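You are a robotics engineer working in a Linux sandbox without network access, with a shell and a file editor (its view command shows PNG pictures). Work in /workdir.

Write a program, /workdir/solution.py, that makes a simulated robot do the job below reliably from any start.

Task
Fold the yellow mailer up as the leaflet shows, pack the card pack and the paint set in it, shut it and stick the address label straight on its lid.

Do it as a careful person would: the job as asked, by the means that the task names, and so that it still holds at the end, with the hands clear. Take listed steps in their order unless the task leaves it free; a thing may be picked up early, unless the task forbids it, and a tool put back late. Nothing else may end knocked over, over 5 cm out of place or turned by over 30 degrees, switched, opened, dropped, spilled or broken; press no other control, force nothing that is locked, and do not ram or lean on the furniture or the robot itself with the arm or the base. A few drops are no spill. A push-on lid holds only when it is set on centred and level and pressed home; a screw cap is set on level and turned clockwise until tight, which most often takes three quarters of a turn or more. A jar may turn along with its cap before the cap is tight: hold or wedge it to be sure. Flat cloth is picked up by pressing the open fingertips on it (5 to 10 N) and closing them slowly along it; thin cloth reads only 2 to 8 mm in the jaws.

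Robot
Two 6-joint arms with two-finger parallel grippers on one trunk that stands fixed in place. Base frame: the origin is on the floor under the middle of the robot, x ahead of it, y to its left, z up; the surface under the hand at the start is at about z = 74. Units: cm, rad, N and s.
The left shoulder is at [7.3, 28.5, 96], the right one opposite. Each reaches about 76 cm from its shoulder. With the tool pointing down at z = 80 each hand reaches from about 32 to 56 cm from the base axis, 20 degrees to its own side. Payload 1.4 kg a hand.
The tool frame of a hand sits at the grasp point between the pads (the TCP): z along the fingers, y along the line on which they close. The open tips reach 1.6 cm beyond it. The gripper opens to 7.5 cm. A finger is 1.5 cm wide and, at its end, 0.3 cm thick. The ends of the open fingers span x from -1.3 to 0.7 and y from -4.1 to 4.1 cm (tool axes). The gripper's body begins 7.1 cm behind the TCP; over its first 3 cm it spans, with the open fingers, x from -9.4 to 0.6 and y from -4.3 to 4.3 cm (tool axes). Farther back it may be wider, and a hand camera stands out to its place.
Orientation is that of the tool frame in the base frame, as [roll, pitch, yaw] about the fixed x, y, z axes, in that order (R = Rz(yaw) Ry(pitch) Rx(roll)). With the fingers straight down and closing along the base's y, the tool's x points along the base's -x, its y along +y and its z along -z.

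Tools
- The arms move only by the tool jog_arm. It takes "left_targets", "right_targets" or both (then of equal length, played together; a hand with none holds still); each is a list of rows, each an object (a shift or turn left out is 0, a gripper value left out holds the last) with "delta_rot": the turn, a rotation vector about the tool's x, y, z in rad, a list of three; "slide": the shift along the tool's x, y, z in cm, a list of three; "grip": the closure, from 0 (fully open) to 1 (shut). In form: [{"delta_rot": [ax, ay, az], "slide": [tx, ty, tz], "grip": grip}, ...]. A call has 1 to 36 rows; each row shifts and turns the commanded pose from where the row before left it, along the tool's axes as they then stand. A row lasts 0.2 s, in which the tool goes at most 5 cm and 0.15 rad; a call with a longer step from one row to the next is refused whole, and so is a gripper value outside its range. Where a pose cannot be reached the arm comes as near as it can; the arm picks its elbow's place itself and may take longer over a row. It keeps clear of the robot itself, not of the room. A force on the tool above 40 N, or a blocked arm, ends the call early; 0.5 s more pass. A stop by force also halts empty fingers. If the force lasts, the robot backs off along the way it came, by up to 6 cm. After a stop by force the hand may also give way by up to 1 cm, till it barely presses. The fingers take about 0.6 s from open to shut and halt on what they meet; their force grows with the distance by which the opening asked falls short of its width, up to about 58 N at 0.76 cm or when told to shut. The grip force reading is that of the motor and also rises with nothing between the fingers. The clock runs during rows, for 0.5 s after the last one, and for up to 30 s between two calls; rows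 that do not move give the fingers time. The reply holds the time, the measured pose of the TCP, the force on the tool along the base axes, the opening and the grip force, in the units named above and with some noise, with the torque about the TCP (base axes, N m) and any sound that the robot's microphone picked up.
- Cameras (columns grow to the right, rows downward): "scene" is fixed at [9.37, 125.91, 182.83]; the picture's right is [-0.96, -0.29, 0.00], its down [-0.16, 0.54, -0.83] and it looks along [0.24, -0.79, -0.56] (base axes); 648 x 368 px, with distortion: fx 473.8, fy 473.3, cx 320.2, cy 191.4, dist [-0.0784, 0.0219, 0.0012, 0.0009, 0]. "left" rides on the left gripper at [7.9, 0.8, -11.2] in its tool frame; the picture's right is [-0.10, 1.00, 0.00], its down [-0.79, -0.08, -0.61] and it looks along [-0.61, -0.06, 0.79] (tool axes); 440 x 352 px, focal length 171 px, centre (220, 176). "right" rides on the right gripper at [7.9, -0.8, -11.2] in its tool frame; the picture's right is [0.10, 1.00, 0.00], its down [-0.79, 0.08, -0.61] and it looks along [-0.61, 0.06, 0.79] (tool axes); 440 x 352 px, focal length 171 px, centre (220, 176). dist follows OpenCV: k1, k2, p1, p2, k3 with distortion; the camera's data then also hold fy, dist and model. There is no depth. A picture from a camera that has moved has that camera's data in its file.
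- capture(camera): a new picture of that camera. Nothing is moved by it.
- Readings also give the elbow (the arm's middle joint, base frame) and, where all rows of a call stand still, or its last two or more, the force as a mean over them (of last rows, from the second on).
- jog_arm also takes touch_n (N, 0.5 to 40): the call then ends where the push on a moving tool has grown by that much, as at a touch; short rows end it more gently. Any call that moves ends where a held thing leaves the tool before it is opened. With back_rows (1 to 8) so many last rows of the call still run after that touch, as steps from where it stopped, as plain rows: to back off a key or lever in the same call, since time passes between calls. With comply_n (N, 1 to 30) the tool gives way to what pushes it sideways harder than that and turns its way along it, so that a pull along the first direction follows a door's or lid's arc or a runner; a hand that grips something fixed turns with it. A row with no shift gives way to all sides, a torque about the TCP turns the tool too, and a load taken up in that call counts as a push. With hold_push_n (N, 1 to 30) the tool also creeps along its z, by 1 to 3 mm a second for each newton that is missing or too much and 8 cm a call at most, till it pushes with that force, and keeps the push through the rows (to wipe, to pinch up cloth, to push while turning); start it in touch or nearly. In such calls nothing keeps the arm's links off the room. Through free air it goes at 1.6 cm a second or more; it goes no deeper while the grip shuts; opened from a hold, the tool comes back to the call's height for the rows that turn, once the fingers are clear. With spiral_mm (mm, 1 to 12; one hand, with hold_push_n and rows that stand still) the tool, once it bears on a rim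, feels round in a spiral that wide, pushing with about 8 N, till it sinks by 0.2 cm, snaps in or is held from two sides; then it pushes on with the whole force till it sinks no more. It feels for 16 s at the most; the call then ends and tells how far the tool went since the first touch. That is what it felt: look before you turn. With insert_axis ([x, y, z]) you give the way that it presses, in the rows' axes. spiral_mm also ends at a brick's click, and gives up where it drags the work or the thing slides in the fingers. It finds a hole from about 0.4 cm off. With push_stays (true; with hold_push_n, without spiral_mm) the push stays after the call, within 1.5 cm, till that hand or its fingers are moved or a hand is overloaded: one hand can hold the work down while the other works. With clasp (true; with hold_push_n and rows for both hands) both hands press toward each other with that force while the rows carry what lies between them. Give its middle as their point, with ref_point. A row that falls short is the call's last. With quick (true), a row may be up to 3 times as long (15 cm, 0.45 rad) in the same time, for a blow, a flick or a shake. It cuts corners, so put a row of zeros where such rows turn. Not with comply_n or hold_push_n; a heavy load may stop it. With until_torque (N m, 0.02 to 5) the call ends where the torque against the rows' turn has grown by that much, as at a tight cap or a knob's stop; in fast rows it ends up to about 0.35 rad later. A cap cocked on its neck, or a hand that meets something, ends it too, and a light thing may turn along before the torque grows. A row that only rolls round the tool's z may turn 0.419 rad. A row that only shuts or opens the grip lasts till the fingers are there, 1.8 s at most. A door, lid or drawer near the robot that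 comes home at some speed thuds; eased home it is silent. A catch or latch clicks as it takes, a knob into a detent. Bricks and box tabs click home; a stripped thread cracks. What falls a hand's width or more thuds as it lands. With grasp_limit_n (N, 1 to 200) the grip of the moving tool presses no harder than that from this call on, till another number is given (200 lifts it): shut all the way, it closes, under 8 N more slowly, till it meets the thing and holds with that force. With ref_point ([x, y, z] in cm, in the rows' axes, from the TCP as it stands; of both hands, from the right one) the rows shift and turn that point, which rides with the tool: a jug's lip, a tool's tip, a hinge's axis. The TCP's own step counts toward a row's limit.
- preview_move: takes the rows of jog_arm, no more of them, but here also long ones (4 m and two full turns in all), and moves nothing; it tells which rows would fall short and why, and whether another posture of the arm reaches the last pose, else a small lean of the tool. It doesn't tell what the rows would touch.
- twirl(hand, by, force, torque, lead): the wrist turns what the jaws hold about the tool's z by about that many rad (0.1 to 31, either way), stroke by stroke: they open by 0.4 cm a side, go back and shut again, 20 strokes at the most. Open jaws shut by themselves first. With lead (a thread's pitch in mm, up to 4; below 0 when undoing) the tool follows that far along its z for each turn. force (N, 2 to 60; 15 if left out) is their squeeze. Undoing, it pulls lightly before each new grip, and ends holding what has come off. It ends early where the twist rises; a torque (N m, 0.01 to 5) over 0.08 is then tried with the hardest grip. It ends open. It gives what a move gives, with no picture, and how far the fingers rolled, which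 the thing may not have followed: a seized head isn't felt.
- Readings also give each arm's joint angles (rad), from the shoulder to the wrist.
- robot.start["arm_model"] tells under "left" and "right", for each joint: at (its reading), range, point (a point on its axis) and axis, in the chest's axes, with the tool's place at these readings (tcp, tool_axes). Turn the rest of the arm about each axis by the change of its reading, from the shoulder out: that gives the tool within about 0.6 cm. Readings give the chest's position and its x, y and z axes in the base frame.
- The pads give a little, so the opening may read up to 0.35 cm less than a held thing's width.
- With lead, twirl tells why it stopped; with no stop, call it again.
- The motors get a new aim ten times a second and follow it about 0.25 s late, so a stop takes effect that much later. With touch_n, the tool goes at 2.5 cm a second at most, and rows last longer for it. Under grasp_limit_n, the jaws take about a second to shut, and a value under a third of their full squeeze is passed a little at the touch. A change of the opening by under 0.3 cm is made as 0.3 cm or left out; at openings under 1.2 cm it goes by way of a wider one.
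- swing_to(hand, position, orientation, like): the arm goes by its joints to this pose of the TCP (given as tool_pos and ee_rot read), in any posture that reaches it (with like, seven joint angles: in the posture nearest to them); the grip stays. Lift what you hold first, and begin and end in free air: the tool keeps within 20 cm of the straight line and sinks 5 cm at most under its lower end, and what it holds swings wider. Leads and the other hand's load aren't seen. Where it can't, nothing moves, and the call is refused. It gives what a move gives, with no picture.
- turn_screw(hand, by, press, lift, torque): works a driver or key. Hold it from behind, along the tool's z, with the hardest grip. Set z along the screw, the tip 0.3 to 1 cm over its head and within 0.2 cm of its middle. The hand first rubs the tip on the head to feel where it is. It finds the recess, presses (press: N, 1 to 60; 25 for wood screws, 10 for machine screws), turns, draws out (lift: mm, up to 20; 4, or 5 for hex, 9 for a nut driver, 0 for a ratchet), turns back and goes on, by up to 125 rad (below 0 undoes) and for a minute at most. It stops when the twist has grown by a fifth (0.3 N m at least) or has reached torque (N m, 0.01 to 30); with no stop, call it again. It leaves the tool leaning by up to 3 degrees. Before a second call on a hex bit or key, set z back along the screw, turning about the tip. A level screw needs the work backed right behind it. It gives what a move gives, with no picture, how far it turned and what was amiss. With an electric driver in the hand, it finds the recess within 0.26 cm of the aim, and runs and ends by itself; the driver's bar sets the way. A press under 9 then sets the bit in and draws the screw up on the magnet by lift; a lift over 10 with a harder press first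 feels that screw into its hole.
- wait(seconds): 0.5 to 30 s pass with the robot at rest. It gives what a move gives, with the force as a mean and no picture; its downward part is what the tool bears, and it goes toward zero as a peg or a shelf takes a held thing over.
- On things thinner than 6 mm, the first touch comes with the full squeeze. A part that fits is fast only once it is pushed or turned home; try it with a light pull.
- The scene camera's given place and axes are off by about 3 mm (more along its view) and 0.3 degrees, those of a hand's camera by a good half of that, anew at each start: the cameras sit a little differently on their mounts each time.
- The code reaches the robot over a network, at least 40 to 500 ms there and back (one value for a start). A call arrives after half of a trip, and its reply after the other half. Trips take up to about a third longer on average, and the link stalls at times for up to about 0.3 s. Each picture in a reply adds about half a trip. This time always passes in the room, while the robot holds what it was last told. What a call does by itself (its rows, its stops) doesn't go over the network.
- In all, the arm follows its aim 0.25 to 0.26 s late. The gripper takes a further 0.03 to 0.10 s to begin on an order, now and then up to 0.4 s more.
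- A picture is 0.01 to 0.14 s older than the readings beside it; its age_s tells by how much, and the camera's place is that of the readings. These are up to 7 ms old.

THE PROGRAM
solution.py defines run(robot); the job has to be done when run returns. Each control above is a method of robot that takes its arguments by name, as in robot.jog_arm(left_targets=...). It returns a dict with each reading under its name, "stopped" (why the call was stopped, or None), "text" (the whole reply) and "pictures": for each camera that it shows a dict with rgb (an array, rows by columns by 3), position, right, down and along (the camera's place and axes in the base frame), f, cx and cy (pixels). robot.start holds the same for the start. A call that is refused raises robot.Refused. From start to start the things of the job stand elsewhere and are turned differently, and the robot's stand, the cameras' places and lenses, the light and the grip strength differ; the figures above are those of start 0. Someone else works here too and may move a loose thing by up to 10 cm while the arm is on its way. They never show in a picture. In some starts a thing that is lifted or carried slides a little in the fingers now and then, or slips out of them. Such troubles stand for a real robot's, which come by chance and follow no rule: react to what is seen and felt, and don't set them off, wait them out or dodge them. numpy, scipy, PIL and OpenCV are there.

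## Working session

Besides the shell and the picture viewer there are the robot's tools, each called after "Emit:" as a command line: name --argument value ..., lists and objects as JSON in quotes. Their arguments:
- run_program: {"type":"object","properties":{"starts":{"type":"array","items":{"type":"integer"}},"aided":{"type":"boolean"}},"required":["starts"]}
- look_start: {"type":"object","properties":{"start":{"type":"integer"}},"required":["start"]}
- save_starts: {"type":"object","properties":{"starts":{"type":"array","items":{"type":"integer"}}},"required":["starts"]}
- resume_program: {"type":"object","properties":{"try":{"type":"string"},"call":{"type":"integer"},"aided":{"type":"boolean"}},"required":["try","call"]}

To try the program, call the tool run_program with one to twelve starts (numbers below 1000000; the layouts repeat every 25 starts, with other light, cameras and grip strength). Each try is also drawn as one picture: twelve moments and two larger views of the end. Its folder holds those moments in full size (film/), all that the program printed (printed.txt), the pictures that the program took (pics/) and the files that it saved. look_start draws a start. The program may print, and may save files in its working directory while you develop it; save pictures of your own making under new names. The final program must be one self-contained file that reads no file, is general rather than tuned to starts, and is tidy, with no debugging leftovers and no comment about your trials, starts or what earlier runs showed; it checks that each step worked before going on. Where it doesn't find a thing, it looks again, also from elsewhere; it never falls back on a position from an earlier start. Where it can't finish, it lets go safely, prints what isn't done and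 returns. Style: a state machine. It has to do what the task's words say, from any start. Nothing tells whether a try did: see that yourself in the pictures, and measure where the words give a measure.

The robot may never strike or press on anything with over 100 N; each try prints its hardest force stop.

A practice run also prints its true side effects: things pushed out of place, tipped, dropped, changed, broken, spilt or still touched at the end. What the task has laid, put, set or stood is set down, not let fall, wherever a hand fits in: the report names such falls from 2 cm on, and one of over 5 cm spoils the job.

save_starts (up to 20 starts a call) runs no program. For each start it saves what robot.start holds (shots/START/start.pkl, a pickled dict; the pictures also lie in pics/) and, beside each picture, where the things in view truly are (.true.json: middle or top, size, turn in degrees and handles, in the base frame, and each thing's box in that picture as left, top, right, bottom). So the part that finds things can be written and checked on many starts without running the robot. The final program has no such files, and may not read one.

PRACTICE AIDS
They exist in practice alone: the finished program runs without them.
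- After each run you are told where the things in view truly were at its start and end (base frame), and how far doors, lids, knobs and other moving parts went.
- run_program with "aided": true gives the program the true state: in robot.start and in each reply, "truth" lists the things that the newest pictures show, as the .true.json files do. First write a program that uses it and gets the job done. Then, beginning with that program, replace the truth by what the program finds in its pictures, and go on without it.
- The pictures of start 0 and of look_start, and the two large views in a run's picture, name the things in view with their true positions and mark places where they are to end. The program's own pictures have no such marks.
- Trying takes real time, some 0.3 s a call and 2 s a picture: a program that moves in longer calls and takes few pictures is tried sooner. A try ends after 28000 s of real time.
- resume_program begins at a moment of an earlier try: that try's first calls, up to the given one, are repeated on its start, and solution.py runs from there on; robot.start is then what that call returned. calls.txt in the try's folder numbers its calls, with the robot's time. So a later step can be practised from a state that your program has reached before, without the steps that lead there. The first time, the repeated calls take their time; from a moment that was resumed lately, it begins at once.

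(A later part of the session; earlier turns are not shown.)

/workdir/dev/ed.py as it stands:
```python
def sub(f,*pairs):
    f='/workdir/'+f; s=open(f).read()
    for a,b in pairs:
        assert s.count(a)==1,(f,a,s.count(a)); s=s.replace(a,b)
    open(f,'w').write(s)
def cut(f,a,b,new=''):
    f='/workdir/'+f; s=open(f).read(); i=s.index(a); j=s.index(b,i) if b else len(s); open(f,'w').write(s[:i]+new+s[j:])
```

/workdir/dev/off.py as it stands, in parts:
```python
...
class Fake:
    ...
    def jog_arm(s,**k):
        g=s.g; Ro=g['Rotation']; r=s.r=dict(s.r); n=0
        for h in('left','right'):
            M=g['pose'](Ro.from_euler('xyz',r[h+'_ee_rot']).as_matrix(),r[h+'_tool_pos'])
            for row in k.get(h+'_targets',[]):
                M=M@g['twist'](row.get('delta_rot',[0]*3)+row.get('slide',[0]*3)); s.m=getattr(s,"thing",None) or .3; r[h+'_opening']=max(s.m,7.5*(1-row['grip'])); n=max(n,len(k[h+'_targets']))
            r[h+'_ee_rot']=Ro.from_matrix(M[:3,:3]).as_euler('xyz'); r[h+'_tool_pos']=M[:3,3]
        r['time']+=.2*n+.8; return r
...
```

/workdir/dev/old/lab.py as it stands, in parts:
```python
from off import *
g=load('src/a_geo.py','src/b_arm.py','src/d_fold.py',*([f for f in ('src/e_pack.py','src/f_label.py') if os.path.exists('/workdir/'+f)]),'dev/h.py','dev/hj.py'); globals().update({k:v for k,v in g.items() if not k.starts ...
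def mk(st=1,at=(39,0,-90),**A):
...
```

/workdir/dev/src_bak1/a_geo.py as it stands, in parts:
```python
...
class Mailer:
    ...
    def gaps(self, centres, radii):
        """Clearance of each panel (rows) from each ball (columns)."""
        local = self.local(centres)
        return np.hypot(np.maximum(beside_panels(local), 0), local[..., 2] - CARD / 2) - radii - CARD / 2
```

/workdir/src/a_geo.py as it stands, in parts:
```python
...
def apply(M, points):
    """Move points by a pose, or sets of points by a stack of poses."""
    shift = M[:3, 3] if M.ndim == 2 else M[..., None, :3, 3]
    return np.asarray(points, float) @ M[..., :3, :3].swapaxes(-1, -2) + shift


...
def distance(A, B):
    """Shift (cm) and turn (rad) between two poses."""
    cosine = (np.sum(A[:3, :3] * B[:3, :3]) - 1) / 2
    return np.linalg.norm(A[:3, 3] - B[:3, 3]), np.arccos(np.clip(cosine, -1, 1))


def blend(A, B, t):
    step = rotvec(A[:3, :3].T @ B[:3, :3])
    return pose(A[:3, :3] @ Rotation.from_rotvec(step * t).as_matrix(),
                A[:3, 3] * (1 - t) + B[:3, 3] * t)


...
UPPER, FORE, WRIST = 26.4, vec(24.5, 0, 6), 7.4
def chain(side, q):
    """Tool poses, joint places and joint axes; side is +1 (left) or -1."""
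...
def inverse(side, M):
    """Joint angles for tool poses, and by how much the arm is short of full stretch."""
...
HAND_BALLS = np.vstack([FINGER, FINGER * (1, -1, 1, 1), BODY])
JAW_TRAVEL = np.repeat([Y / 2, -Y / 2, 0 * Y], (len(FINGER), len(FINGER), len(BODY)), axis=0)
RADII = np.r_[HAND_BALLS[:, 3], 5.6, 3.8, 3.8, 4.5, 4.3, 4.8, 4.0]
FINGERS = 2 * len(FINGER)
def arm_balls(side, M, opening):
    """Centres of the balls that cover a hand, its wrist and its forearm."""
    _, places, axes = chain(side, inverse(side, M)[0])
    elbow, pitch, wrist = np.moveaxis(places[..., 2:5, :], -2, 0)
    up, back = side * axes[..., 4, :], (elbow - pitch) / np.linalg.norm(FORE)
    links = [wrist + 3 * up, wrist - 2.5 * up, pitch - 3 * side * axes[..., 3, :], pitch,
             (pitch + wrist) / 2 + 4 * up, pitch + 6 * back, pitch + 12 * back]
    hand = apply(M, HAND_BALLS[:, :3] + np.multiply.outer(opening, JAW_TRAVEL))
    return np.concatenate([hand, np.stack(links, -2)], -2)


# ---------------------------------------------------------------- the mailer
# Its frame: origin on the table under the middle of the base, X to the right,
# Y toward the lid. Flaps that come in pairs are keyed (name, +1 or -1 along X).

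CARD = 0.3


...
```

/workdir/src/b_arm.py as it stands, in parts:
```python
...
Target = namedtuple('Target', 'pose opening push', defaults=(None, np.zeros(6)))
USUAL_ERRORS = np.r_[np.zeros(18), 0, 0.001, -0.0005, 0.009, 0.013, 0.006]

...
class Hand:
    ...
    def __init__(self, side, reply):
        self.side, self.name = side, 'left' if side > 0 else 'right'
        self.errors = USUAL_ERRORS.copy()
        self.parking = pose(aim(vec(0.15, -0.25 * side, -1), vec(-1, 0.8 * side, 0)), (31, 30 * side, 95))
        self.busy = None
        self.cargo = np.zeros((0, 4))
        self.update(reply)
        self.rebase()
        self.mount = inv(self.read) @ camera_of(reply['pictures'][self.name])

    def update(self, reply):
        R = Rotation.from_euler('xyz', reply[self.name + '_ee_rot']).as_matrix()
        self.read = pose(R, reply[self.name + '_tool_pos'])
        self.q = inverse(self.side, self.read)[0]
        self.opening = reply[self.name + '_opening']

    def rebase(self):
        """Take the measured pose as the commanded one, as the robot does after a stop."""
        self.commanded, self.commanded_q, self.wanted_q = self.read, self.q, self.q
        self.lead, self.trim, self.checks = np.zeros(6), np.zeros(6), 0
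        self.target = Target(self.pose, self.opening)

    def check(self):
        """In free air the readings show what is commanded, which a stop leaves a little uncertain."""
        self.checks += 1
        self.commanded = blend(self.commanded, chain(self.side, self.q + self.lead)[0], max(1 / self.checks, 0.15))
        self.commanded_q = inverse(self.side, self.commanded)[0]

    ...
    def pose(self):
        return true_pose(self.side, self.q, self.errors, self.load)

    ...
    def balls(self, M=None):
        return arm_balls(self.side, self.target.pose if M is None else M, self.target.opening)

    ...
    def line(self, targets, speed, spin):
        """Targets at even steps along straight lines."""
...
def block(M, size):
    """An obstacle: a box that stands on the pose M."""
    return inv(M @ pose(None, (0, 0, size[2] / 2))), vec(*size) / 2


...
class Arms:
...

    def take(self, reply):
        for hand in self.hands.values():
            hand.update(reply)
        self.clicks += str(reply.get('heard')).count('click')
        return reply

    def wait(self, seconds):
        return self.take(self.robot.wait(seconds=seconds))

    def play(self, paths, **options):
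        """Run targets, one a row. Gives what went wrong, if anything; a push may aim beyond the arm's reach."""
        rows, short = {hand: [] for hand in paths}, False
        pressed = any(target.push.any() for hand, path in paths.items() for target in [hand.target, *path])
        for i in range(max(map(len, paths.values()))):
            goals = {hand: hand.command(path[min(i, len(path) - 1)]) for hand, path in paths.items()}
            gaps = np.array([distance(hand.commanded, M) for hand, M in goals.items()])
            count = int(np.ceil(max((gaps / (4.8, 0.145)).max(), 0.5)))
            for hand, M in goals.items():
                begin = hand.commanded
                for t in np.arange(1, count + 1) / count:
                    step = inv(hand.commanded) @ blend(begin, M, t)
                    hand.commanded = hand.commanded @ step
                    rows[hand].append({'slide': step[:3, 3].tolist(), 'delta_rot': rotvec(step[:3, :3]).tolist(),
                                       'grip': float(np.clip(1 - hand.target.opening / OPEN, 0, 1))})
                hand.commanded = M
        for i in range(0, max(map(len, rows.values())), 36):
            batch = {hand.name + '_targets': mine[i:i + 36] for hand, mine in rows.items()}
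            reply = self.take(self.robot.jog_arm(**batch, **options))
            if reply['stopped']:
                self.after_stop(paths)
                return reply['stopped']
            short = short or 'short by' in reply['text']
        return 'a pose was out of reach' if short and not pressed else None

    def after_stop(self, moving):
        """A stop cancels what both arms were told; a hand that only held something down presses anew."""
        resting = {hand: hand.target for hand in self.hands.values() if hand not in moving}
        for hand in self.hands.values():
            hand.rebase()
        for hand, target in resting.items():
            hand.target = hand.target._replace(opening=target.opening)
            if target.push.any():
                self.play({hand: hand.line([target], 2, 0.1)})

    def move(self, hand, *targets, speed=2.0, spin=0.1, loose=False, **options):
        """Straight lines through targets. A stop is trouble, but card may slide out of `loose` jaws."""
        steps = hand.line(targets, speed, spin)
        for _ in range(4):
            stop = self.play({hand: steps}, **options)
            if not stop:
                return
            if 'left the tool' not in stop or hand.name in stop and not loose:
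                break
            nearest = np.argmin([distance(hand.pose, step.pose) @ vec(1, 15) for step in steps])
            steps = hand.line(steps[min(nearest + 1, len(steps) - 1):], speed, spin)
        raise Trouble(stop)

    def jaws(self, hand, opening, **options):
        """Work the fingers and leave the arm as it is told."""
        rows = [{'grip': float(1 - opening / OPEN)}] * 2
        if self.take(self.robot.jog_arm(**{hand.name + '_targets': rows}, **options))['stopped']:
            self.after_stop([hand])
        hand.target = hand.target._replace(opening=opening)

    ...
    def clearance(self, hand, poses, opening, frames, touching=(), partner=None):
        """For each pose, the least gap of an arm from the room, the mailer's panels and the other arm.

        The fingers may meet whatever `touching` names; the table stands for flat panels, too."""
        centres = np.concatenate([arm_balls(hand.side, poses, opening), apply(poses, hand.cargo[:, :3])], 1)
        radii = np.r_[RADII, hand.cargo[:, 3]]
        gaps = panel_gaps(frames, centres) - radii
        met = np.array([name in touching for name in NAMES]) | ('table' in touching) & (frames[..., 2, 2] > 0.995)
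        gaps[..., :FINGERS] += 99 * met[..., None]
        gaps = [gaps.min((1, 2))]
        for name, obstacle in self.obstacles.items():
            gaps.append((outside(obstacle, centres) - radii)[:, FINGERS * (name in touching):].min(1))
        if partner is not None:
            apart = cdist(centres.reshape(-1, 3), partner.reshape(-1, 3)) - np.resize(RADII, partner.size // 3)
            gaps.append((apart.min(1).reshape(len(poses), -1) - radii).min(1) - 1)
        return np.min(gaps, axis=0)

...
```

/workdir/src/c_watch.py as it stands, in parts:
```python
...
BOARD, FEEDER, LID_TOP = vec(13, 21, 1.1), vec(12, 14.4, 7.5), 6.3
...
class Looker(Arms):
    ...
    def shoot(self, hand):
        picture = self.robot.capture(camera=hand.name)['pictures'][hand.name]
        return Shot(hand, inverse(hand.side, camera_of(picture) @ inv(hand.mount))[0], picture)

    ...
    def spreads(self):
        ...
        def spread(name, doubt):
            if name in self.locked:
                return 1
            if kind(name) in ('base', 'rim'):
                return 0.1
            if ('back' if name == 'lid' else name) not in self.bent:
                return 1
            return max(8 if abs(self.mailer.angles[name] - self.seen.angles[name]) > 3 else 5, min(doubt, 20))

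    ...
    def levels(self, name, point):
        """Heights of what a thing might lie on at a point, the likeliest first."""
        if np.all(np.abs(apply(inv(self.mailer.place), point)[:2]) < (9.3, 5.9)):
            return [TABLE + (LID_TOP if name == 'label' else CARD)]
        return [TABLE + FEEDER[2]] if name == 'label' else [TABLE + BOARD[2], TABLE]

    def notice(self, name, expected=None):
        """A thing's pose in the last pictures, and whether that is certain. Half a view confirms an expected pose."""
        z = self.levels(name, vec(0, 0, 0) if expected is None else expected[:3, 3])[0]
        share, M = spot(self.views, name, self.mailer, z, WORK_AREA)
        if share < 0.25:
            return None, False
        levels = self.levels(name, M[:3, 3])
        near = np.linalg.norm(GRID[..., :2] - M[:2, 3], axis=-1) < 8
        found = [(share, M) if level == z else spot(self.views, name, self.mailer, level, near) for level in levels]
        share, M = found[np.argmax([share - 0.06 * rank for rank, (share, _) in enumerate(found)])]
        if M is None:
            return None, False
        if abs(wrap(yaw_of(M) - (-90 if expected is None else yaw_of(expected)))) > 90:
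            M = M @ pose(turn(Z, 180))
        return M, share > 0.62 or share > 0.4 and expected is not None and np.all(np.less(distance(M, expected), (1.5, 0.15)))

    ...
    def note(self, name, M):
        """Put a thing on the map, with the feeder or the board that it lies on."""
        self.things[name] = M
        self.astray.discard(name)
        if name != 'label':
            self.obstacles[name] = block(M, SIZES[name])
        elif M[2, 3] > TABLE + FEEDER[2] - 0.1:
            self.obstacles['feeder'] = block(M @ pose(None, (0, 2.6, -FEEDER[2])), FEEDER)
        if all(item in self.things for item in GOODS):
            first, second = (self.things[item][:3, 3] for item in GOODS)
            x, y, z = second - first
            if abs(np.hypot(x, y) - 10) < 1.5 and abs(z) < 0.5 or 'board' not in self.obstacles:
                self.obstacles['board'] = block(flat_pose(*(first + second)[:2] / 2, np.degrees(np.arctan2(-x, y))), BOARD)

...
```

Emit:
run_program --starts '[1]' --aided true

```text
start 1: the program ran to its end; ended at 11 s after 1 calls; force stops 0; side effects: none; picture: runs/073_start1/film.png
truly, at the start (base frame, cm): yellow mailer middle [36.7, 1.4, 74.1], turned -88.0 degrees; card pack middle [44.5, -31.8, 76.0], turned -172.0 degrees; yellow mailer inside top [37.1, 1.4, 74.3], turned -88.0 degrees; paint set middle [45.1, -41.8, 76.0], turned -179.0 degrees; address label middle [42.7, 30.3, 81.5], turned -73.0 degrees; yellow mailer left front ear middle [27.6, 12.8, 74.1], turned to -0.0 degrees (shut 90.0, open 0.0); yellow mailer left outer wall middle [36.4, 13.8, 74.1], turned to -0.0 degrees (shut 90.0, open 0.0); yellow mailer left wall top middle [36.3, 17.2, 74.1], turned to 0.0 degrees (shut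 90.0, open 0.0); yellow mailer front wall middle [27.8, 1.2, 74.1], turned to 0.0 degrees (shut 90.0, open 0.0); yellow mailer left inner wall middle [36.2, 20.5, 74.1], turned to 0.0 degrees (shut 90.0, open 0.0); yellow mailer left back ear middle [45.2, 13.3, 74.1], turned to 0.0 degrees (shut 90.0, open 0.0); yellow mailer back wall middle [45.7, 1.7, 74.1], turned to -0.0 degrees (shut 90.0, open 0.0); yellow mailer right inner wall middle [37.2, -17.7, 74.1], turned to 0.0 degrees (shut 90.0, open 0.0); yellow mailer right wall top middle [37.1, -14.3, 74.1], turned to 0.0 degrees (shut 90.0, open 0.0); yellow mailer right front ear middle [28.2, -10.4, 74.1], turned to -0.0 degrees (shut 90.0, open 0.0); yellow mailer right outer wall middle [37.1, -11.0, 74.1], turned to -0.0 degrees (shut 90.0, open 0.0)
truly, at the end (base frame, cm): yellow mailer middle [36.7, 1.4, 74.1], turned -88.0 degrees; card pack middle [44.5, -31.8, 76.0], turned -172.0 degrees; yellow mailer inside top [37.1, 1.4, 74.3], turned -88.0 degrees; paint set middle [45.1, -41.8, 76.0], turned -179.0 degrees; address label middle [42.7, 30.3, 81.5], turned -73.0 degrees; yellow mailer left front ear middle [27.6, 12.8, 74.1], turned to -0.0 degrees (shut 90.0, open 0.0); yellow mailer left outer wall middle [36.4, 13.8, 74.1], turned to -0.0 degrees (shut 90.0, open 0.0); yellow mailer left wall top middle [36.3, 17.2, 74.1], turned to 0.0 degrees (shut 90.0, open 0.0); yellow mailer front wall middle [27.8, 1.2, 74.1], turned to 0.0 degrees (shut 90.0, open 0.0); yellow mailer left inner wall middle [36.2, 20.5, 74.1], turned to 0.0 degrees (shut 90.0, open 0.0); yellow mailer left back ear middle [45.2, 13.3, 74.1], turned to 0.0 degrees (shut 90.0, open 0.0); yellow mailer back wall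 middle [45.7, 1.7, 74.1], turned to -0.0 degrees (shut 90.0, open 0.0); yellow mailer right inner wall middle [37.2, -17.7, 74.1], turned to 0.0 degrees (shut 90.0, open 0.0); yellow mailer right wall top middle [37.1, -14.3, 74.1], turned to 0.0 degrees (shut 90.0, open 0.0); yellow mailer right front ear middle [28.2, -10.4, 74.1], turned to -0.0 degrees (shut 90.0, open 0.0); yellow mailer right outer wall middle [37.1, -11.0, 74.1], turned to -0.0 degrees (shut 90.0, open 0.0)
truly, parts that move: yellow mailer left front ear turns from 90 (shut) to 0 (open) degrees: -0 at the start, -0 to -0 on the way, -0 at the end; yellow mailer left outer wall turns from 90 (shut) to 0 (open) degrees: -0 at the start, -0 to -0 on the way, -0 at the end; yellow mailer left wall top turns from 90 (shut) to 0 (open) degrees: 0 at the start, 0 to 0 on the way, 0 at the end; yellow mailer front wall turns from 90 (shut) to 0 (open) degrees: 0 at the start, 0 to 0 on the way, 0 at the end; yellow mailer left inner wall turns from 90 (shut) to 0 (open) degrees: 0 at the start, 0 to 0 on the way, 0 at the end; yellow mailer left back ear turns from 90 (shut) to 0 (open) degrees: 0 at the start, 0 to 0 on the way, 0 at the end; yellow mailer back wall turns from 90 (shut) to 0 (open) degrees: -0 at the start, -0 to -0 on the way, -0 at the end; yellow mailer right inner wall turns from 90 (shut) to 0 (open) degrees: 0 at the start, 0 to 0 on the way, 0 at the end
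begin 1798157763.5753195
end 1798157772.4985764
```

Emit:
run_program --starts '[2]' --aided true

```text
start 2: the program ran to its end; ended at 11 s after 1 calls; force stops 0; side effects: none; picture: runs/074_start2/film.png
truly, at the start (base frame, cm): yellow mailer middle [48.1, -11.2, 74.2], turned -112.0 degrees; card pack middle [39.3, -39.4, 76.0], turned -136.0 degrees; yellow mailer inside top [48.5, -11.4, 74.3], turned -112.0 degrees; paint set middle [45.8, -47.0, 76.0], turned -143.0 degrees; address label middle [44.7, 23.5, 81.5], turned -79.0 degrees; yellow mailer right inner wall middle [40.8, -28.9, 74.1], turned to -0.0 degrees (shut 90.0, open 0.0); yellow mailer right wall top middle [42.1, -25.8, 74.2], turned to -0.0 degrees (shut 90.0, open 0.0); yellow mailer right front ear middle [35.5, -18.6, 74.2], turned to -0.0 degrees (shut 90.0, open 0.0); yellow mailer right outer wall middle [43.4, -22.7, 74.2], turned to 0.0 degrees (shut 90.0, open 0.0); small goods board middle [42.6, -43.2, 74.6], turned -140.0 degrees; yellow mailer left front ear middle [44.3, 2.8, 74.2], turned to -0.0 degrees (shut 90.0, open 0.0); yellow mailer front wall middle [39.8, -7.9, 74.2], turned to -0.0 degrees (shut 90.0, open 0.0); yellow mailer right back ear middle [51.8, -25.3, 74.1], turned to 0.0 degrees (shut 90.0, open 0.0); yellow mailer left outer wall middle [52.8, 0.2, 74.2], turned to -0.0 degrees (shut 90.0, open 0.0); yellow mailer back wall middle [56.4, -14.7, 74.1], turned to 0.0 degrees (shut 90.0, open 0.0); yellow mailer right lid wing middle [60.6, -27.7, 74.1], turned to 0.0 degrees (shut 90.0, open 0.0)
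truly, at the end (base frame, cm): yellow mailer middle [48.1, -11.2, 74.2], turned -112.0 degrees; card pack middle [39.3, -39.4, 76.0], turned -136.0 degrees; yellow mailer inside top [48.5, -11.4, 74.3], turned -112.0 degrees; paint set middle [45.8, -47.0, 76.0], turned -143.0 degrees; address label middle [44.7, 23.5, 81.5], turned -79.0 degrees; yellow mailer right inner wall middle [40.8, -28.9, 74.1], turned to -0.0 degrees (shut 90.0, open 0.0); yellow mailer right wall top middle [42.1, -25.8, 74.2], turned to -0.0 degrees (shut 90.0, open 0.0); yellow mailer right front ear middle [35.5, -18.6, 74.2], turned to -0.0 degrees (shut 90.0, open 0.0); yellow mailer right outer wall middle [43.4, -22.7, 74.2], turned to 0.0 degrees (shut 90.0, open 0.0); small goods board middle [42.6, -43.2, 74.6], turned -140.0 degrees; yellow mailer left front ear middle [44.3, 2.8, 74.2], turned to -0.0 degrees (shut 90.0, open 0.0); yellow mailer front wall middle [39.8, -7.9, 74.2], turned to -0.0 degrees (shut 90.0, open 0.0); yellow mailer right back ear middle [51.8, -25.3, 74.1], turned to 0.0 degrees (shut 90.0, open 0.0); yellow mailer left outer wall middle [52.8, 0.2, 74.2], turned to -0.0 degrees (shut 90.0, open 0.0); yellow mailer back wall middle [56.4, -14.7, 74.1], turned to 0.0 degrees (shut 90.0, open 0.0); yellow mailer right lid wing middle [60.6, -27.7, 74.1], turned to 0.0 degrees (shut 90.0, open 0.0)
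truly, parts that move: yellow mailer right inner wall turns from 90 (shut) to 0 (open) degrees: -0 at the start, -0 to -0 on the way, -0 at the end; yellow mailer right wall top turns from 90 (shut) to 0 (open) degrees: -0 at the start, -0 to -0 on the way, -0 at the end; yellow mailer right front ear turns from 90 (shut) to 0 (open) degrees: -0 at the start, -0 to -0 on the way, -0 at the end; yellow mailer right outer wall turns from 90 (shut) to 0 (open) degrees: 0 at the start, 0 to 0 on the way, 0 at the end; yellow mailer left front ear turns from 90 (shut) to 0 (open) degrees: -0 at the start, -0 to -0 on the way, -0 at the end; yellow mailer front wall turns from 90 (shut) to 0 (open) degrees: -0 at the start, -0 to -0 on the way, -0 at the end; yellow mailer right back ear turns from 90 (shut) to 0 (open) degrees: 0 at the start, 0 to 0 on the way, 0 at the end; yellow mailer left outer wall turns from 90 (shut) to 0 (open) degrees: -0 at the start, -0 to -0 on the way, -0 at the end
begin 1798157816.7350924
end 1798157826.0484636
```

```bash
cd /workdir; dev/seat 072_start63 1 | tail -n +12 | cut -c1-150 | awk 'NR<=75'
```

```text
#457 l [-8.3 0.5 3.9] m[-0.18 -0.45 -0.36] F-3,-2,0 o3.18 Li=131 
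#458 l [-8.6 1.2 3.8] m[-0.35 -0.04 -0.19] F-3,-2,1 o2.59 Li=138 Rbe=71 Lfe=90 b -0.3 0.6 0.0 -2° 
#460 r [9.6 3.8 3.2] m[0.12 0.11 -0.14] F2,-1,8 o0.22 Li=132 Lr=23 b -0.4 0.7 0.0 -3° 
#460 l [-8.8 1.7 4 ] m[-0.39 0.16 0.15] F-0,-1,1 o2.07 b -0.4 0.7 0.0 -3° stopped in row 2 (left hand): the held thing left the tool; t
#461 l [-8.7 1.5 3.9] m[-0.33 0.03 0.09] F-3,-2,3 o2.11 b -0.4 0.7 0.0 -3° 
#462 l [-9.2 1.6 3.9] m[-0.24 0.07 0.27] F-3,0,8 o0.85 Li=124 Lr=56 b -0.4 0.7 -0.1 -3° 
 tab 8.03 0.55 #463 jaws 1.50>1.29 grip 8 Fz 3 Lr=48 
#464 r [9.7 2.6 2.9] m[-0.11 0.03 0.07] F0,3,10 o0.22 Lr=51 b -0.4 0.2 -0.1 -4° 
#465 l [-9 0.7 2.5] m[0.07 -0.08 0.05] F-1,-1,0 o1.52 Lr=47 b -0.4 0.2 0.0 -4° 
#466 l [-8.4 3.3 2.3] m[0.88 -0.09 0.53] F0,-1,6 o3.37 Li=118 Lo=89 Lbe=90 Lr=37 ba=92 b -0.4 0.3 -0.1 -5° 
 tab 6.30 1.21 #467 jaws 3.40>3.37 grip 0 Fz 5  
#468 l [-8.3 3.3 2.4] m[0.98 -0.05 0.64] F-0,-2,14 o3.37 b -0.4 0.3 -0.1 -5° 
#469 l [-8.2 3.5 2.6] m[1 0.1 0.77] F1,-3,23 o3.37 Li=111 Lr=45 b -0.4 0.3 -0.1 -5° 
#470 l [-8.6 3.2 2 ] m[0.62 -0.19 0.17] F-0,-5,28 o3.37 Li=107 Lr=50 b -0.4 0.3 -0.1 -5° 
#472 l [-8.4 3.3 2.2] m[0.85 -0.05 0.37] F2,-2,7 o3.37 Li=101 Lr=55 b -0.4 0.3 -0.1 -5° 
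 tab 8.62 0.43 #473 jaws 1.02>1.07 grip 8 Fz 8 Lo=90 Li=121 Lr=58 
#474 l [-9.2 3.5 2.3] m[0.03 0.12 0.47] F-1,-1,13 o1.07 b -0.4 0.3 -0.1 -5° 
#475 l [-9.1 3.6 2.4] m[0.15 0.21 0.6 ] F-0,-2,23 o1.04 Lr=60 b -0.4 0.3 -0.1 -5° 
#477 r [9.8 2.7 2.9] m[0.02 0.11 0.08] F1,1,12 o0.22 Li=119 b -0.2 0.4 0.0 -5° 
#477 l [-9.2 3.5 2.1] m[0.09 0.12 0.34] F-0,0,4 o1.00 b -0.2 0.4 0.0 -5° stopped in row 1 (left hand): the held thing left the tool; th
#478 l [-9.1 3.6 2.1] m[0.15 0.17 0.3 ] F-0,-1,10 o1.04 b -0.2 0.4 -0.1 -5° 
#479 l [-9.1 3.6 2.2] m[0.17 0.18 0.4 ] F-1,-3,21 o1.04 b -0.2 0.4 -0.1 -5° 
#480 l [-9.4 3.4 1.7] m[-0.15 -0.02 -0.12] F-0,-4,26 o1.04 Li=116 Lr=64 b -0.2 0.4 -0.1 -5° 
 tab 8.70 0.36 #482 jaws 0.00>0.93 grip 53 Fz 26  
 tab 8.03 0.33 #484 jaws 1.60>1.63 grip 0 Fz 26 Li=104 Lr=70 
#486 l [-8.9 3.6 1.9] m[0.3 0.16 0.1 ] F1,-3,7 o1.63 b -0.2 0.4 -0.1 -5° 
#487 l [-9 3 1.9] m[-0.46 -0.38 0.08] F-1,-2,10 o3.40 Li=100 Lr=66 b -0.2 0.4 -0.1 -5° 
 tab 7.24 0.51 #488 jaws 3.40>3.40 grip 1 Fz 9  
#489 l [-9 3.2 2 ] m[-0.5 -0.19 0.24] F-2,-2,16 o3.37 Li=97 Lr=70 b -0.2 0.4 -0.1 -5° 
#490 l [-9 3.2 2.1] m[-0.44 -0.19 0.27] F-1,-3,26 o3.37 Li=93 Lr=74 b -0.2 0.4 -0.1 -5° 
#491 l [-9.4 3 1.6] m[-0.83 -0.39 -0.18] F-0,-1,30 o3.37 b -0.2 0.4 -0.1 -5° 
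#492 l [-9.3 3 1.7] m[-0.71 -0.41 -0.1 ] F-2,-1,34 o3.40 Lo=89 b -0.2 0.4 -0.1 -5° 
#494 l [-9 3.2 1.8] m[0.21 -0.21 -0.02] F0,-3,5 o3.37 Li=91 b -0.2 0.4 -0.1 -5° 
 tab 8.70 0.32 #495 jaws 1.02>0.93 grip 19 Fz 4 Li=111 Lr=69 
#496 l [-9.1 3.3 1.9] m[0.12 -0.06 0.14] F0,1,12 o1.07 b -0.2 0.4 -0.1 -5° 
#497 l [-9.1 3.3 2.1] m[0.13 -0.06 0.26] F-0,0,18 o0.89 b -0.2 0.4 -0.1 -5° 
#498 l [-9.2 3.1 1.7] m[0.01 -0.33 -0.11] F-1,1,26 o0.89 b -0.2 0.4 -0.1 -5° 
#499 l [-9.4 3.2 1.7] m[-0.12 -0.2 -0.12] F2,1,29 o0.89 b -0.2 0.4 -0.1 -5° 
 tab 8.70 0.31 #501 jaws 0.00>0.89 grip 44 Fz 30  
 tab 8.56 0.31 #503 jaws 1.60>1.59 grip 0 Fz 30 Li=109 
#505 l [-9 3.4 1.9] m[0.27 -0.05 0.15] F2,-1,2 o1.59 b -0.2 0.4 -0.1 -5° 
#506 l [-9.4 3.5 1.7] m[-0.16 -0.84 -0.07] F-1,-3,10 o3.40 Li=102 Lr=67 b -0.2 0.4 -0.1 -5° 
 tab 7.54 0.44 #507 jaws 3.40>3.40 grip 1 Fz 10  
#508 l [-9.3 3.6 1.8] m[-0.05 -0.73 0.03] F-1,-5,20 o3.40 Li=95 Lr=74 b -0.2 0.4 -0.1 -5° 
#509 l [-9.3 3.6 1.8] m[-0.05 -0.72 0.04] F-2,-6,27 o3.40 b -0.2 0.4 -0.1 -5° 
#510 l [-9.6 3.4 1.5] m[-0.37 -0.9 -0.3 ] F-1,-4,34 o3.40 b -0.2 0.4 -0.1 -5° 
#512 r [9.8 2.6 2.9] m[0.02 0.07 0.08] F0,3,4 o0.22 Li=100 Lr=67 b -0.3 0.4 -0.1 -6° 
#512 l [-9.2 3.8 2 ] m[0.08 -0.48 0.17] F-1,-1,3 o3.40 b -0.3 0.4 -0.1 -6° stopped in row 1 (left hand): the arm was blocked; the comma
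#513 l [-9.1 3.8 1.8] m[0.13 -0.51 -0.03] F-1,-2,12 o3.37 Li=85 Lr=82 b -0.3 0.4 -0.1 -6° 
#514 l [-9.1 3.8 1.9] m[0.16 -0.48 0.07] F-0,-3,21 o3.40 b -0.3 0.4 -0.1 -6° 
#515 l [-9.4 3.5 1.4] m[-0.16 -0.77 -0.44] F-1,-1,27 o3.40 b -0.3 0.4 -0.1 -6° 
#516 l [-9.3 3.6 1.5] m[-0.09 -0.71 -0.28] F1,-2,36 o3.40 b -0.3 0.4 -0.1 -6° 
#518 l [-9.2 3.7 1.6] m[0.06 -0.62 -0.18] F-2,-5,8 o3.40 b -0.3 0.4 -0.1 -6° 
 tab 8.47 0.32 #519 jaws 1.02>1.18 grip 9 Fz 9 Li=109 Lbe=91 Lr=69 
#520 l [-9 3.9 1.9] m[0.26 -0.42 0.11] F-1,-4,16 o1.15 b -0.2 0.4 -0.1 -6° 
#521 l [-9 3.9 2 ] m[0.27 -0.42 0.22] F-0,-3,22 o1.15 b -0.2 0.4 -0.1 -6° 
#522 l [-9.3 3.6 1.5] m[-0.04 -0.67 -0.28] F-1,-5,30 o1.15 b -0.2 0.4 -0.1 -6° 
#523 l [-9.2 3.7 1.7] m[0.01 -0.56 -0.14] F0,-1,35 o1.15 b -0.2 0.4 -0.1 -6° 
 tab 8.71 0.32 #525 jaws 0.00>0.89 grip 53 Fz 5 Li=111 
 tab 8.13 0.35 #527 jaws 1.60>1.59 grip 0 Fz 3 Li=107 Lbe=90 
#529 l [-4.5 8.8 14.9] m[4.73 4.5 13.1 ] F1,1,-1 o1.59 Rbe=65 li=-2 Li=73 ba=90 b -0.2 2.3 0.3 -14° t2 
#530 l [-3.1 7.8 15.4] m[5.07 4.38 13.63] F-2,-2,0 o3.40 Rbe=63 b -0.4 2.4 0.1 -15° t2 
 tab nan nan #531 jaws 3.40>3.40 grip 0 Fz 1  
#532 l [-4 7 11.5] m[4.16 3.61 9.73] F-2,-3,1 o3.40 Lfe=86 b -0.4 2.4 0.1 -15° t2 
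#533 l [-5.4 5.9 8.1] m[2.78 2.51 6.32] F1,-1,2 o3.40 Lo=46 Lr=44 b -0.5 2.3 0.1 -15° t1 
#534 l [-5.8 5.7 7 ] m[2.39 2.27 5.2 ] F-2,-2,7 o3.37 Li=76 Lo=42 b -0.6 2.0 0.0 -14° 
#535 l [-5.7 5.8 7 ] m[2.48 2.4 5.16] F-2,-2,11 o3.37 b -0.6 2.0 0.0 -14° 
#537 l [-3.6 7.8 15.4] m[5.61 4.44 13.62] F3,2,-1 o3.40 b -0.7 1.9 0.0 -14° 
 tab nan nan #538 jaws 1.02>1.00 grip 0 Fz -1  
#539 l [-4.6 7 12.8] m[4.64 3.64 11.03] F-1,-1,1 o1.00 b -0.7 1.9 0.0 -14° 
#540 l [-6 6.1 8.8] m[3.22 2.66 7.02] F1,-0,0 o1.00 b -0.7 1.9 0.0 -14° 
#541 l [-7.6 4.6 5.2] m[1.68 1.24 3.38] F1,-0,3 o0.96 Li=78 Lo=32 Lr=47 b -0.7 1.9 0.0 -14° 
#542 l [-7.9 4.1 4.2] m[1.37 0.69 2.36] F-1,-2,3 o0.96 Lfe=73 Li=76 Lo=30 fr=83 b -0.7 1.9 0.0 -14° 
 tab 9.06 6.72 #544 jaws 0.00>0.00 grip 41 Fz 2 Lo=33 
 tab 9.29 6.93 #546 jaws 1.60>1.59 grip 0 Fz 2 Rbe=60 Lfe=70 Li=74 Lr=45 fr=74 
```

```bash
cd /workdir; grep -n "#52[3-9]" runs/072_start63/out.txt | cut -c1-330; grep -E "^ *52[3-6]\b" runs/072_start63/calls.txt | cut -c1-300; sed -n 1,200p dev/h.py | grep -n "def \|class " | head -40
```

```text
471:#523 910s l [-9.2 3.7 1.7] m[0.01 -0.56 -0.14] 2.2° F [0 -1 35] o1.15 lag14.6/0.42 |box -0.2 0.4 -0.1 -6° t0 
472: tab 8.71 0.32 #525 jaws 0.00>0.89 grip 53 Fz 5 Li=111 
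473: tab 8.13 0.35 #527 jaws 1.60>1.59 grip 0 Fz 3 Li=107 Lbe=90 
474:#529 918s l [-4.5 8.8 14.9] m[4.73 4.5 13.1 ] 22.5° F [1 1 -1] o1.59 lag13.2/0.37 Rbe=65 li=-2 Li=73 ba=90 |box -0.2 2.3 0.3 -14° t2 
523 909.6 s jog_arm
524 911.4 s wait
525 912.8 s jog_arm
526 914.0 s wait
8:def print(*a,**k):
14:def short(n): return n[:2] if isinstance(n,str) else 'LR'[n[1]>0]+''.join(w[0] for w in n[0].split())
15:def show_angles(A): return ' '.join('%s=%.0f'%(short(n),v) for n,v in A.items() if abs(v)>1.4)
16:class Spy:
18:    def __init__(s,robot,n=0):
20:    def note(s,r):
22:    def __getattr__(s,name):
24:        def g(**k):
30:    def angles(s,fresh=False): return {TN[n[14:]]:t['now'] for n,t in (s.fresh if fresh else s.truth).items() if 'now' in t and n[14:] in TN}
31:    def mailer(s):
42:def _logged(self,paths,**o):
61:def _register():
65:def checkpoint(job,tag=''):
70:def restore(robot,run,n):
72:def next_variant():
77:def _lj(self,hand,o,**k):
```

```bash
cd /workdir; grep -h -o "stopped in row [0-9]* ([a-z]* hand): [a-z ]*\|stopped[^#|]*wait[^#|]*" runs/07[0-2]_start*/out.txt | sed -E 's/row [0-9]+ \([a-z]+ hand\)//' | sort | uniq -c | sort -rn | head; grep -h "Could not" runs/07[12]_start*/out.txt | sed -E 's/row [0-9]+ \([a-z]+ hand\)//; s/(right|left|first|second) //g' | cut -c1-110 | sort | uniq -c | sort -rn | head -40
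```

```text
     62 stopped in : the held thing left the tool
     51 stopped in : the arm was blocked
     31 stopped in : the force on the tool passed its limit at 
     21 stopped in : the arm was blocked 
     11 Could not raise the back wall: no room to pinch a flap.
     11 Could not make room to finish: the mailer does not look as it should.
     10 Could not make room to fold the side: the mailer does not look as it should.
      7 Could not make room to crease: a flap does not come off the table.
      6 Could not fold the wing: no room to sweep a flap round.
      5 Could not stick the label on: the label is not to be seen.
      5 Could not roll the side wall over: the tabs do not click.
      5 Could not pack the paint set: no room to take the paint set.
      4 Could not stand the front wall up: stopped in : the force on the tool passed its limit at 40 N (the readings a
      4 Could not pack the paint set: the paint set is not to be seen.
      4 Could not make room to finish: no flap to drag the mailer by.
      4 Could not crease the back ear: the flap is not between the fingers.
      3 Could not shut the lid: the mailer has moved.
      3 Could not raise the back wall: the flap is not between the fingers.
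      3 Could not fold the tuck flap: the mailer does not look as it should.
      3 Could not fold the ears in: a flap does not stay up.
      2 Could not fold the wing: the mailer does not look as it should.
      2 Could not fold the tuck flap: the flap is not between the fingers.
      2 Could not fold the ears in: stopped in : the force on the tool passed its limit at 40 N (the readings are from
      2 Could not crease the inner wall: a pose was out of reach.
      1 Could not stick the label on: a pose was out of reach.
      1 Could not shut the lid: the mailer does not look as it should.
      1 Could not shut the lid: the lid does not stay shut.
      1 Could not roll the side wall over: a pose was out of reach.
      1 Could not raise the side wall: a pose was out of reach.
      1 Could not raise the back wall: the back wall does not come up.
      1 Could not pack the paint set: the paint set is not where it was.
      1 Could not pack the card pack: stopped in : the held thing the tool; the commanded pose is now the measured one
      1 Could not pack the card pack: something has been moved.
      1 Could not make room to fold the side: a pose was out of reach.
      1 Could not make room to crease: stopped in : the held thing the tool; the commanded pose is now the measured on
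      1 Could not fold the ears in: stopped in : the force on the tool passed its limit at 45 N (the readings are from
      1 Could not crease the inner wall: the flap is not between the fingers.
      1 Could not crease the inner wall: stopped in : the held thing the tool; the commanded pose is now the measured 
      1 Could not crease the inner wall: stopped in : the force on the tool passed its limit at 40 N (the readings are
      1 Could not crease the back ear: stopped in : the held thing the tool; the commanded pose is now the measured on
      1 Could not crease the back ear: no room to pinch a flap.
```

```bash
cd /workdir; cp -r src dev/src_bak7; cd dev; cat > e1.py <<'E'
from ed import *
# arm: own upper arm, stops in waits, shortfalls
sub('src/a_geo.py',
("RADII = np.r_[HAND_BALLS[:, 3], 5.6, 3.8, 3.8, 4.5, 4.3, 4.8, 4.0]","RADII = np.r_[HAND_BALLS[:, 3], 5.6, 3.8, 3.8, 4.5, 4.3, 4.8, 4.0, 4.5, 3.0]"),
('''    """Centres of the balls that cover a hand, its wrist and its forearm."""
    _, places, axes = chain(side, inverse(side, M)[0])
    elbow, pitch, wrist = np.moveaxis(places[..., 2:5, :], -2, 0)''',
'''    """Centres of the balls that cover a hand, its wrist and its forearm; last come the elbow and the shoulder."""
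    _, places, axes = chain(side, inverse(side, M)[0])
    shoulder, elbow, pitch, wrist = np.moveaxis(places[..., 1:5, :], -2, 0)'''),
("pitch + 6 * back, pitch + 12 * back]","pitch + 6 * back, pitch + 12 * back, elbow, shoulder]"),
('''    return np.concatenate([hand, np.stack(links, -2)], -2)
''','''    return np.concatenate([hand, np.stack(links, -2)], -2)


def own_gap(balls):
    """How far a hand is from its own upper arm."""
    upper, hand = balls[..., -2:-1, :] - balls[..., -1:, :], balls[..., :len(HAND_BALLS), :] - balls[..., -1:, :]
    along = np.clip(np.sum(hand * upper, -1, keepdims=True) / UPPER ** 2, 0, 1)
    return np.min(np.linalg.norm(hand - along * upper, axis=-1) - HAND_BALLS[:, 3], -1) - 4.6
'''))
sub('src/b_arm.py',
('''        self.checks += 1
        self.commanded = blend(self.commanded, chain(self.side, self.q + self.lead)[0], max(1 / self.checks, 0.15))
''','''        shown = chain(self.side, self.q + self.lead)[0]
        self.checks = 1 + self.checks * np.all(np.less(distance(self.commanded, shown), (1, 0.04)))
        self.commanded = blend(self.commanded, shown, max(1 / self.checks, 0.15))
'''),
('''    def take(self, reply):
        for hand in self.hands.values():
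            hand.update(reply)
        self.clicks += str(reply.get('heard')).count('click')
        return reply

    def wait(self, seconds):
        return self.take(self.robot.wait(seconds=seconds))
''','''    def take(self, reply, moving):
        """Note a reply. A stop cancels what both arms were told; a hand that only held something down presses anew."""
        for hand in self.hands.values():
            hand.update(reply)
        self.clicks += str(reply.get('heard')).count('click')
        if reply['stopped'] or 'pose is now the measured' in reply['text']:
            resting = {hand: hand.target for hand in self.hands.values() if hand not in moving}
            for hand in self.hands.values():
                hand.rebase()
            for hand, target in resting.items():
                hand.target = hand.target._replace(opening=target.opening)
                if target.push.any():
                    self.play({hand: hand.line([target], 2, 0.1)})
        return reply

    def wait(self, seconds):
        self.take(self.robot.wait(seconds=seconds), [hand for hand in self.hands.values() if hand.target.push[2] < -20])
'''),
('''            reply = self.take(self.robot.jog_arm(**batch, **options))
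            if reply['stopped']:
                self.after_stop(paths)
                return reply['stopped']
            short = short or 'short by' in reply['text']
        return 'a pose was out of reach' if short and not pressed else None
''','''            reply = self.take(self.robot.jog_arm(**batch, **options), paths)
            if reply['stopped']:
                return reply['stopped']
            short = short or 'short by' in reply['text']
        if short:
            for hand in paths:
                hand.checks = 0
                if not pressed:
                    hand.rebase()
        return OUT_OF_REACH if short and not pressed else None
'''),
("USUAL_ERRORS = ","OUT_OF_REACH = 'a pose was out of reach'\nUSUAL_ERRORS = "),
('''        """Straight lines through targets. A stop is trouble, but card may slide out of `loose` jaws."""''',
 '''        """Straight lines through targets. A stop is trouble, but a `loose` hand may lose its hold or fall short."""'''),
('''            if not stop:
                return
''','''            if not stop or loose and stop == OUT_OF_REACH:
                return
'''),
('''        if self.take(self.robot.jog_arm(**{hand.name + '_targets': rows}, **options))['stopped']:
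            self.after_stop([hand])
''','''        self.take(self.robot.jog_arm(**{hand.name + '_targets': rows}, **options), [hand])
'''),
('''        centres = np.concatenate([arm_balls(hand.side, poses, opening), apply(poses, hand.cargo[:, :3])], 1)
''','''        balls = arm_balls(hand.side, poses, opening)
        centres = np.concatenate([balls, apply(poses, hand.cargo[:, :3])], 1)
'''),
("gaps = [gaps.min((1, 2))]","gaps = [gaps.min((1, 2)), own_gap(balls)]"),
("the least gap of an arm from the room, the mailer's panels and the other arm.","the least gap of an arm from itself, the room, the mailer's panels and the other arm."),
)
cut('src/b_arm.py',"    def after_stop(self, moving):","    def move(self, hand")
# colours, spreads
sub('src/b_arm.py',("        self.busy = None\n        self.cargo","        self.busy = None\n        self.casts = []\n        self.cargo"))
sub('src/c_watch.py',
('''        picture = self.robot.capture(camera=hand.name)['pictures'][hand.name]
''','''        """A picture from a hand's camera, less the colour cast that shows on the grey gripper."""
        picture = dict(self.robot.capture(camera=hand.name)['pictures'][hand.name])
        grey = picture['rgb'][275:350, 175:265].mean((0, 1)) + 1
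        hand.casts.append(grey / grey[1])
        picture['rgb'] = np.clip(picture['rgb'] / np.median(hand.casts, 0) + 0.5, 0, 255).astype(np.uint8)
'''),
('''            if ('back' if name == 'lid' else name) not in self.bent:
                return 1
''','''            if name == 'lid':
                name = 'tuck' if self.locked else 'back'
            if name not in self.bent:
                return 1
'''),
("self.obstacles['feeder'] = block(M @ pose(None, (0, 2.6, -FEEDER[2])), FEEDER)","self.obstacles['feeder'] = block(M @ pose(None, (0, 2.6, -FEEDER[2])), FEEDER + (0.8, 0.8, 0.3))"),
('''        levels = self.levels(name, M[:3, 3])
''','''        unmoved = expected is not None and np.all(np.less(distance(M, expected), (1.5, 0.15)))
'''),
)
E
echo; grep -n "def notice" -A 17 ../src/c_watch.py >/dev/null; sed -n 40,82p h.py | cut -c1-260
```

```text
_play=Arms.play
VERBOSE=True; OBS=True
def _logged(self,paths,**o):
    stop=_play(self,paths,**o); sp=self.robot; r=sp.last
    if VERBOSE or stop:
        B=self.mailer.place; out='#%d %.0fs'%(sp.n,sp.time)
        for h in paths:
            M=h.pose; W=paths[h][-1].pose
            out+=' %s %s miss %s %.1f° F %s o%.2f'%(h.name[0],apply(inv(B)@M,(0,0,TIP)).round(1),(B[:3,:3].T@(apply(M,(0,0,TIP))-apply(W,(0,0,TIP)))).round(2),np.degrees(distance(M,W)[1]),(B[:3,:3].T@r[h.name+'_wrist_force']).round(),h.opening)
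            d=distance(h.commanded,h.read)
            if d[0]>3: out+=' lag%.1f/%.2f'%d
        extra=[l for l in r['text'].split('\n') if not l.startswith(('left','right','chest','time','truth','stopped')) or 'short' in l]
        A=sp.angles(True); old=getattr(self,'_shown',{}); ch={n:v for n,v in A.items() if abs(v-old.get(n,0))>1.5}; self._shown={**old,**ch}
        out+=' '+' '.join('%s=%.0f'%(short(n),v) for n,v in ch.items())
        t=sp.fresh.get('yellow mailer')
        if t:
            D=inv(B)@getattr(self,'G',np.eye(4))@flat_pose(*t['centre'][:2],t['yaw'],t['centre'][2]-.15)
            if np.linalg.norm(D[:3,3])>.35 or abs(yaw_of(D))>1.5 or t['tilt']>1: out+=' |box %.1f %.1f %.1f %.0f° t%.0f'%(*D[:3,3],yaw_of(D),t['tilt'])
        print(' '.join(out.split()).replace(' miss ',' m').replace('. ',' ').replace('.]',']').replace('[ ','['),(stop or '')[:75])
    return stop
Arms.play=_logged
def _register():
    m=types.ModuleType('sol'); sys.modules['sol']=m
    for k,v in list(globals().items()):
        if isinstance(v,type) and v.__module__ in(__name__,'sol'): v.__module__='sol'; setattr(m,k,v)
def checkpoint(job,tag=''):
    if OFFLINE: return
    _register(); sp=job.robot; keep=job.views; job.robot=None; job.views=job.views[-2:]
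    pickle.dump((job,sp.truth,tag),open('ck_%d.pkl'%sp.n,'wb')); job.robot=sp; job.views=keep
    print('== CK %d %s t=%.0f'%(sp.n,tag,sp.time),show_angles(sp.angles()))
def restore(robot,run,n):
    _register(); job,tr,tag=pickle.load(open('/workdir/runs/%s/ck_%d.pkl'%(run,n),'rb')); job.robot=Spy(robot,n); job.robot.truth={**tr,**job.robot.truth}; return job,tag
def next_variant():
    "successive runs take successive entries of dev/queue"
    q=open('/workdir/dev/queue').read().split(); open('/workdir/dev/queue','w').write(' '.join(q[1:])); print('VARIANT',q[0]); return q[0]

_jaws=Arms.jaws
def _lj(self,hand,o,**k):
    _jaws(self,hand,o,**k); sp=self.robot; r=sp.last
    if OFFLINE: return
    A=sp.angles(True); old=getattr(self,'_shown',{}); ch={n:v for n,v in A.items() if abs(v-old.get(n,0))>1.5}; self._shown={**old,**ch}
    s_=-hand.side; o_,m_,i_=(A.get((n,s_),np.nan) for n in('outer','rim','inner')); tab=' tab %.2f %.2f '%(9.32+6.12*cosd(o_)+.67*cosd(o_+m_)+6.19*cosd(o_+m_+i_),.15+6.12*sind(o_)+.67*sind(o_+m_)+6.19*sind(o_+m_+i_)-.15*abs(cosd(o_+m_+i_)))
    print(tab+'#%d jaws %.2f>%.2f grip %.0f Fz %.0f'%(sp.n,o,hand.opening,r[hand.name+'_finger_force'],r[hand.name+'_wrist_force'][2]),' '.join('%s=%.0f'%(short(n),v) for n,v in ch.items()),(r['stopped'] or '')[:70])
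```

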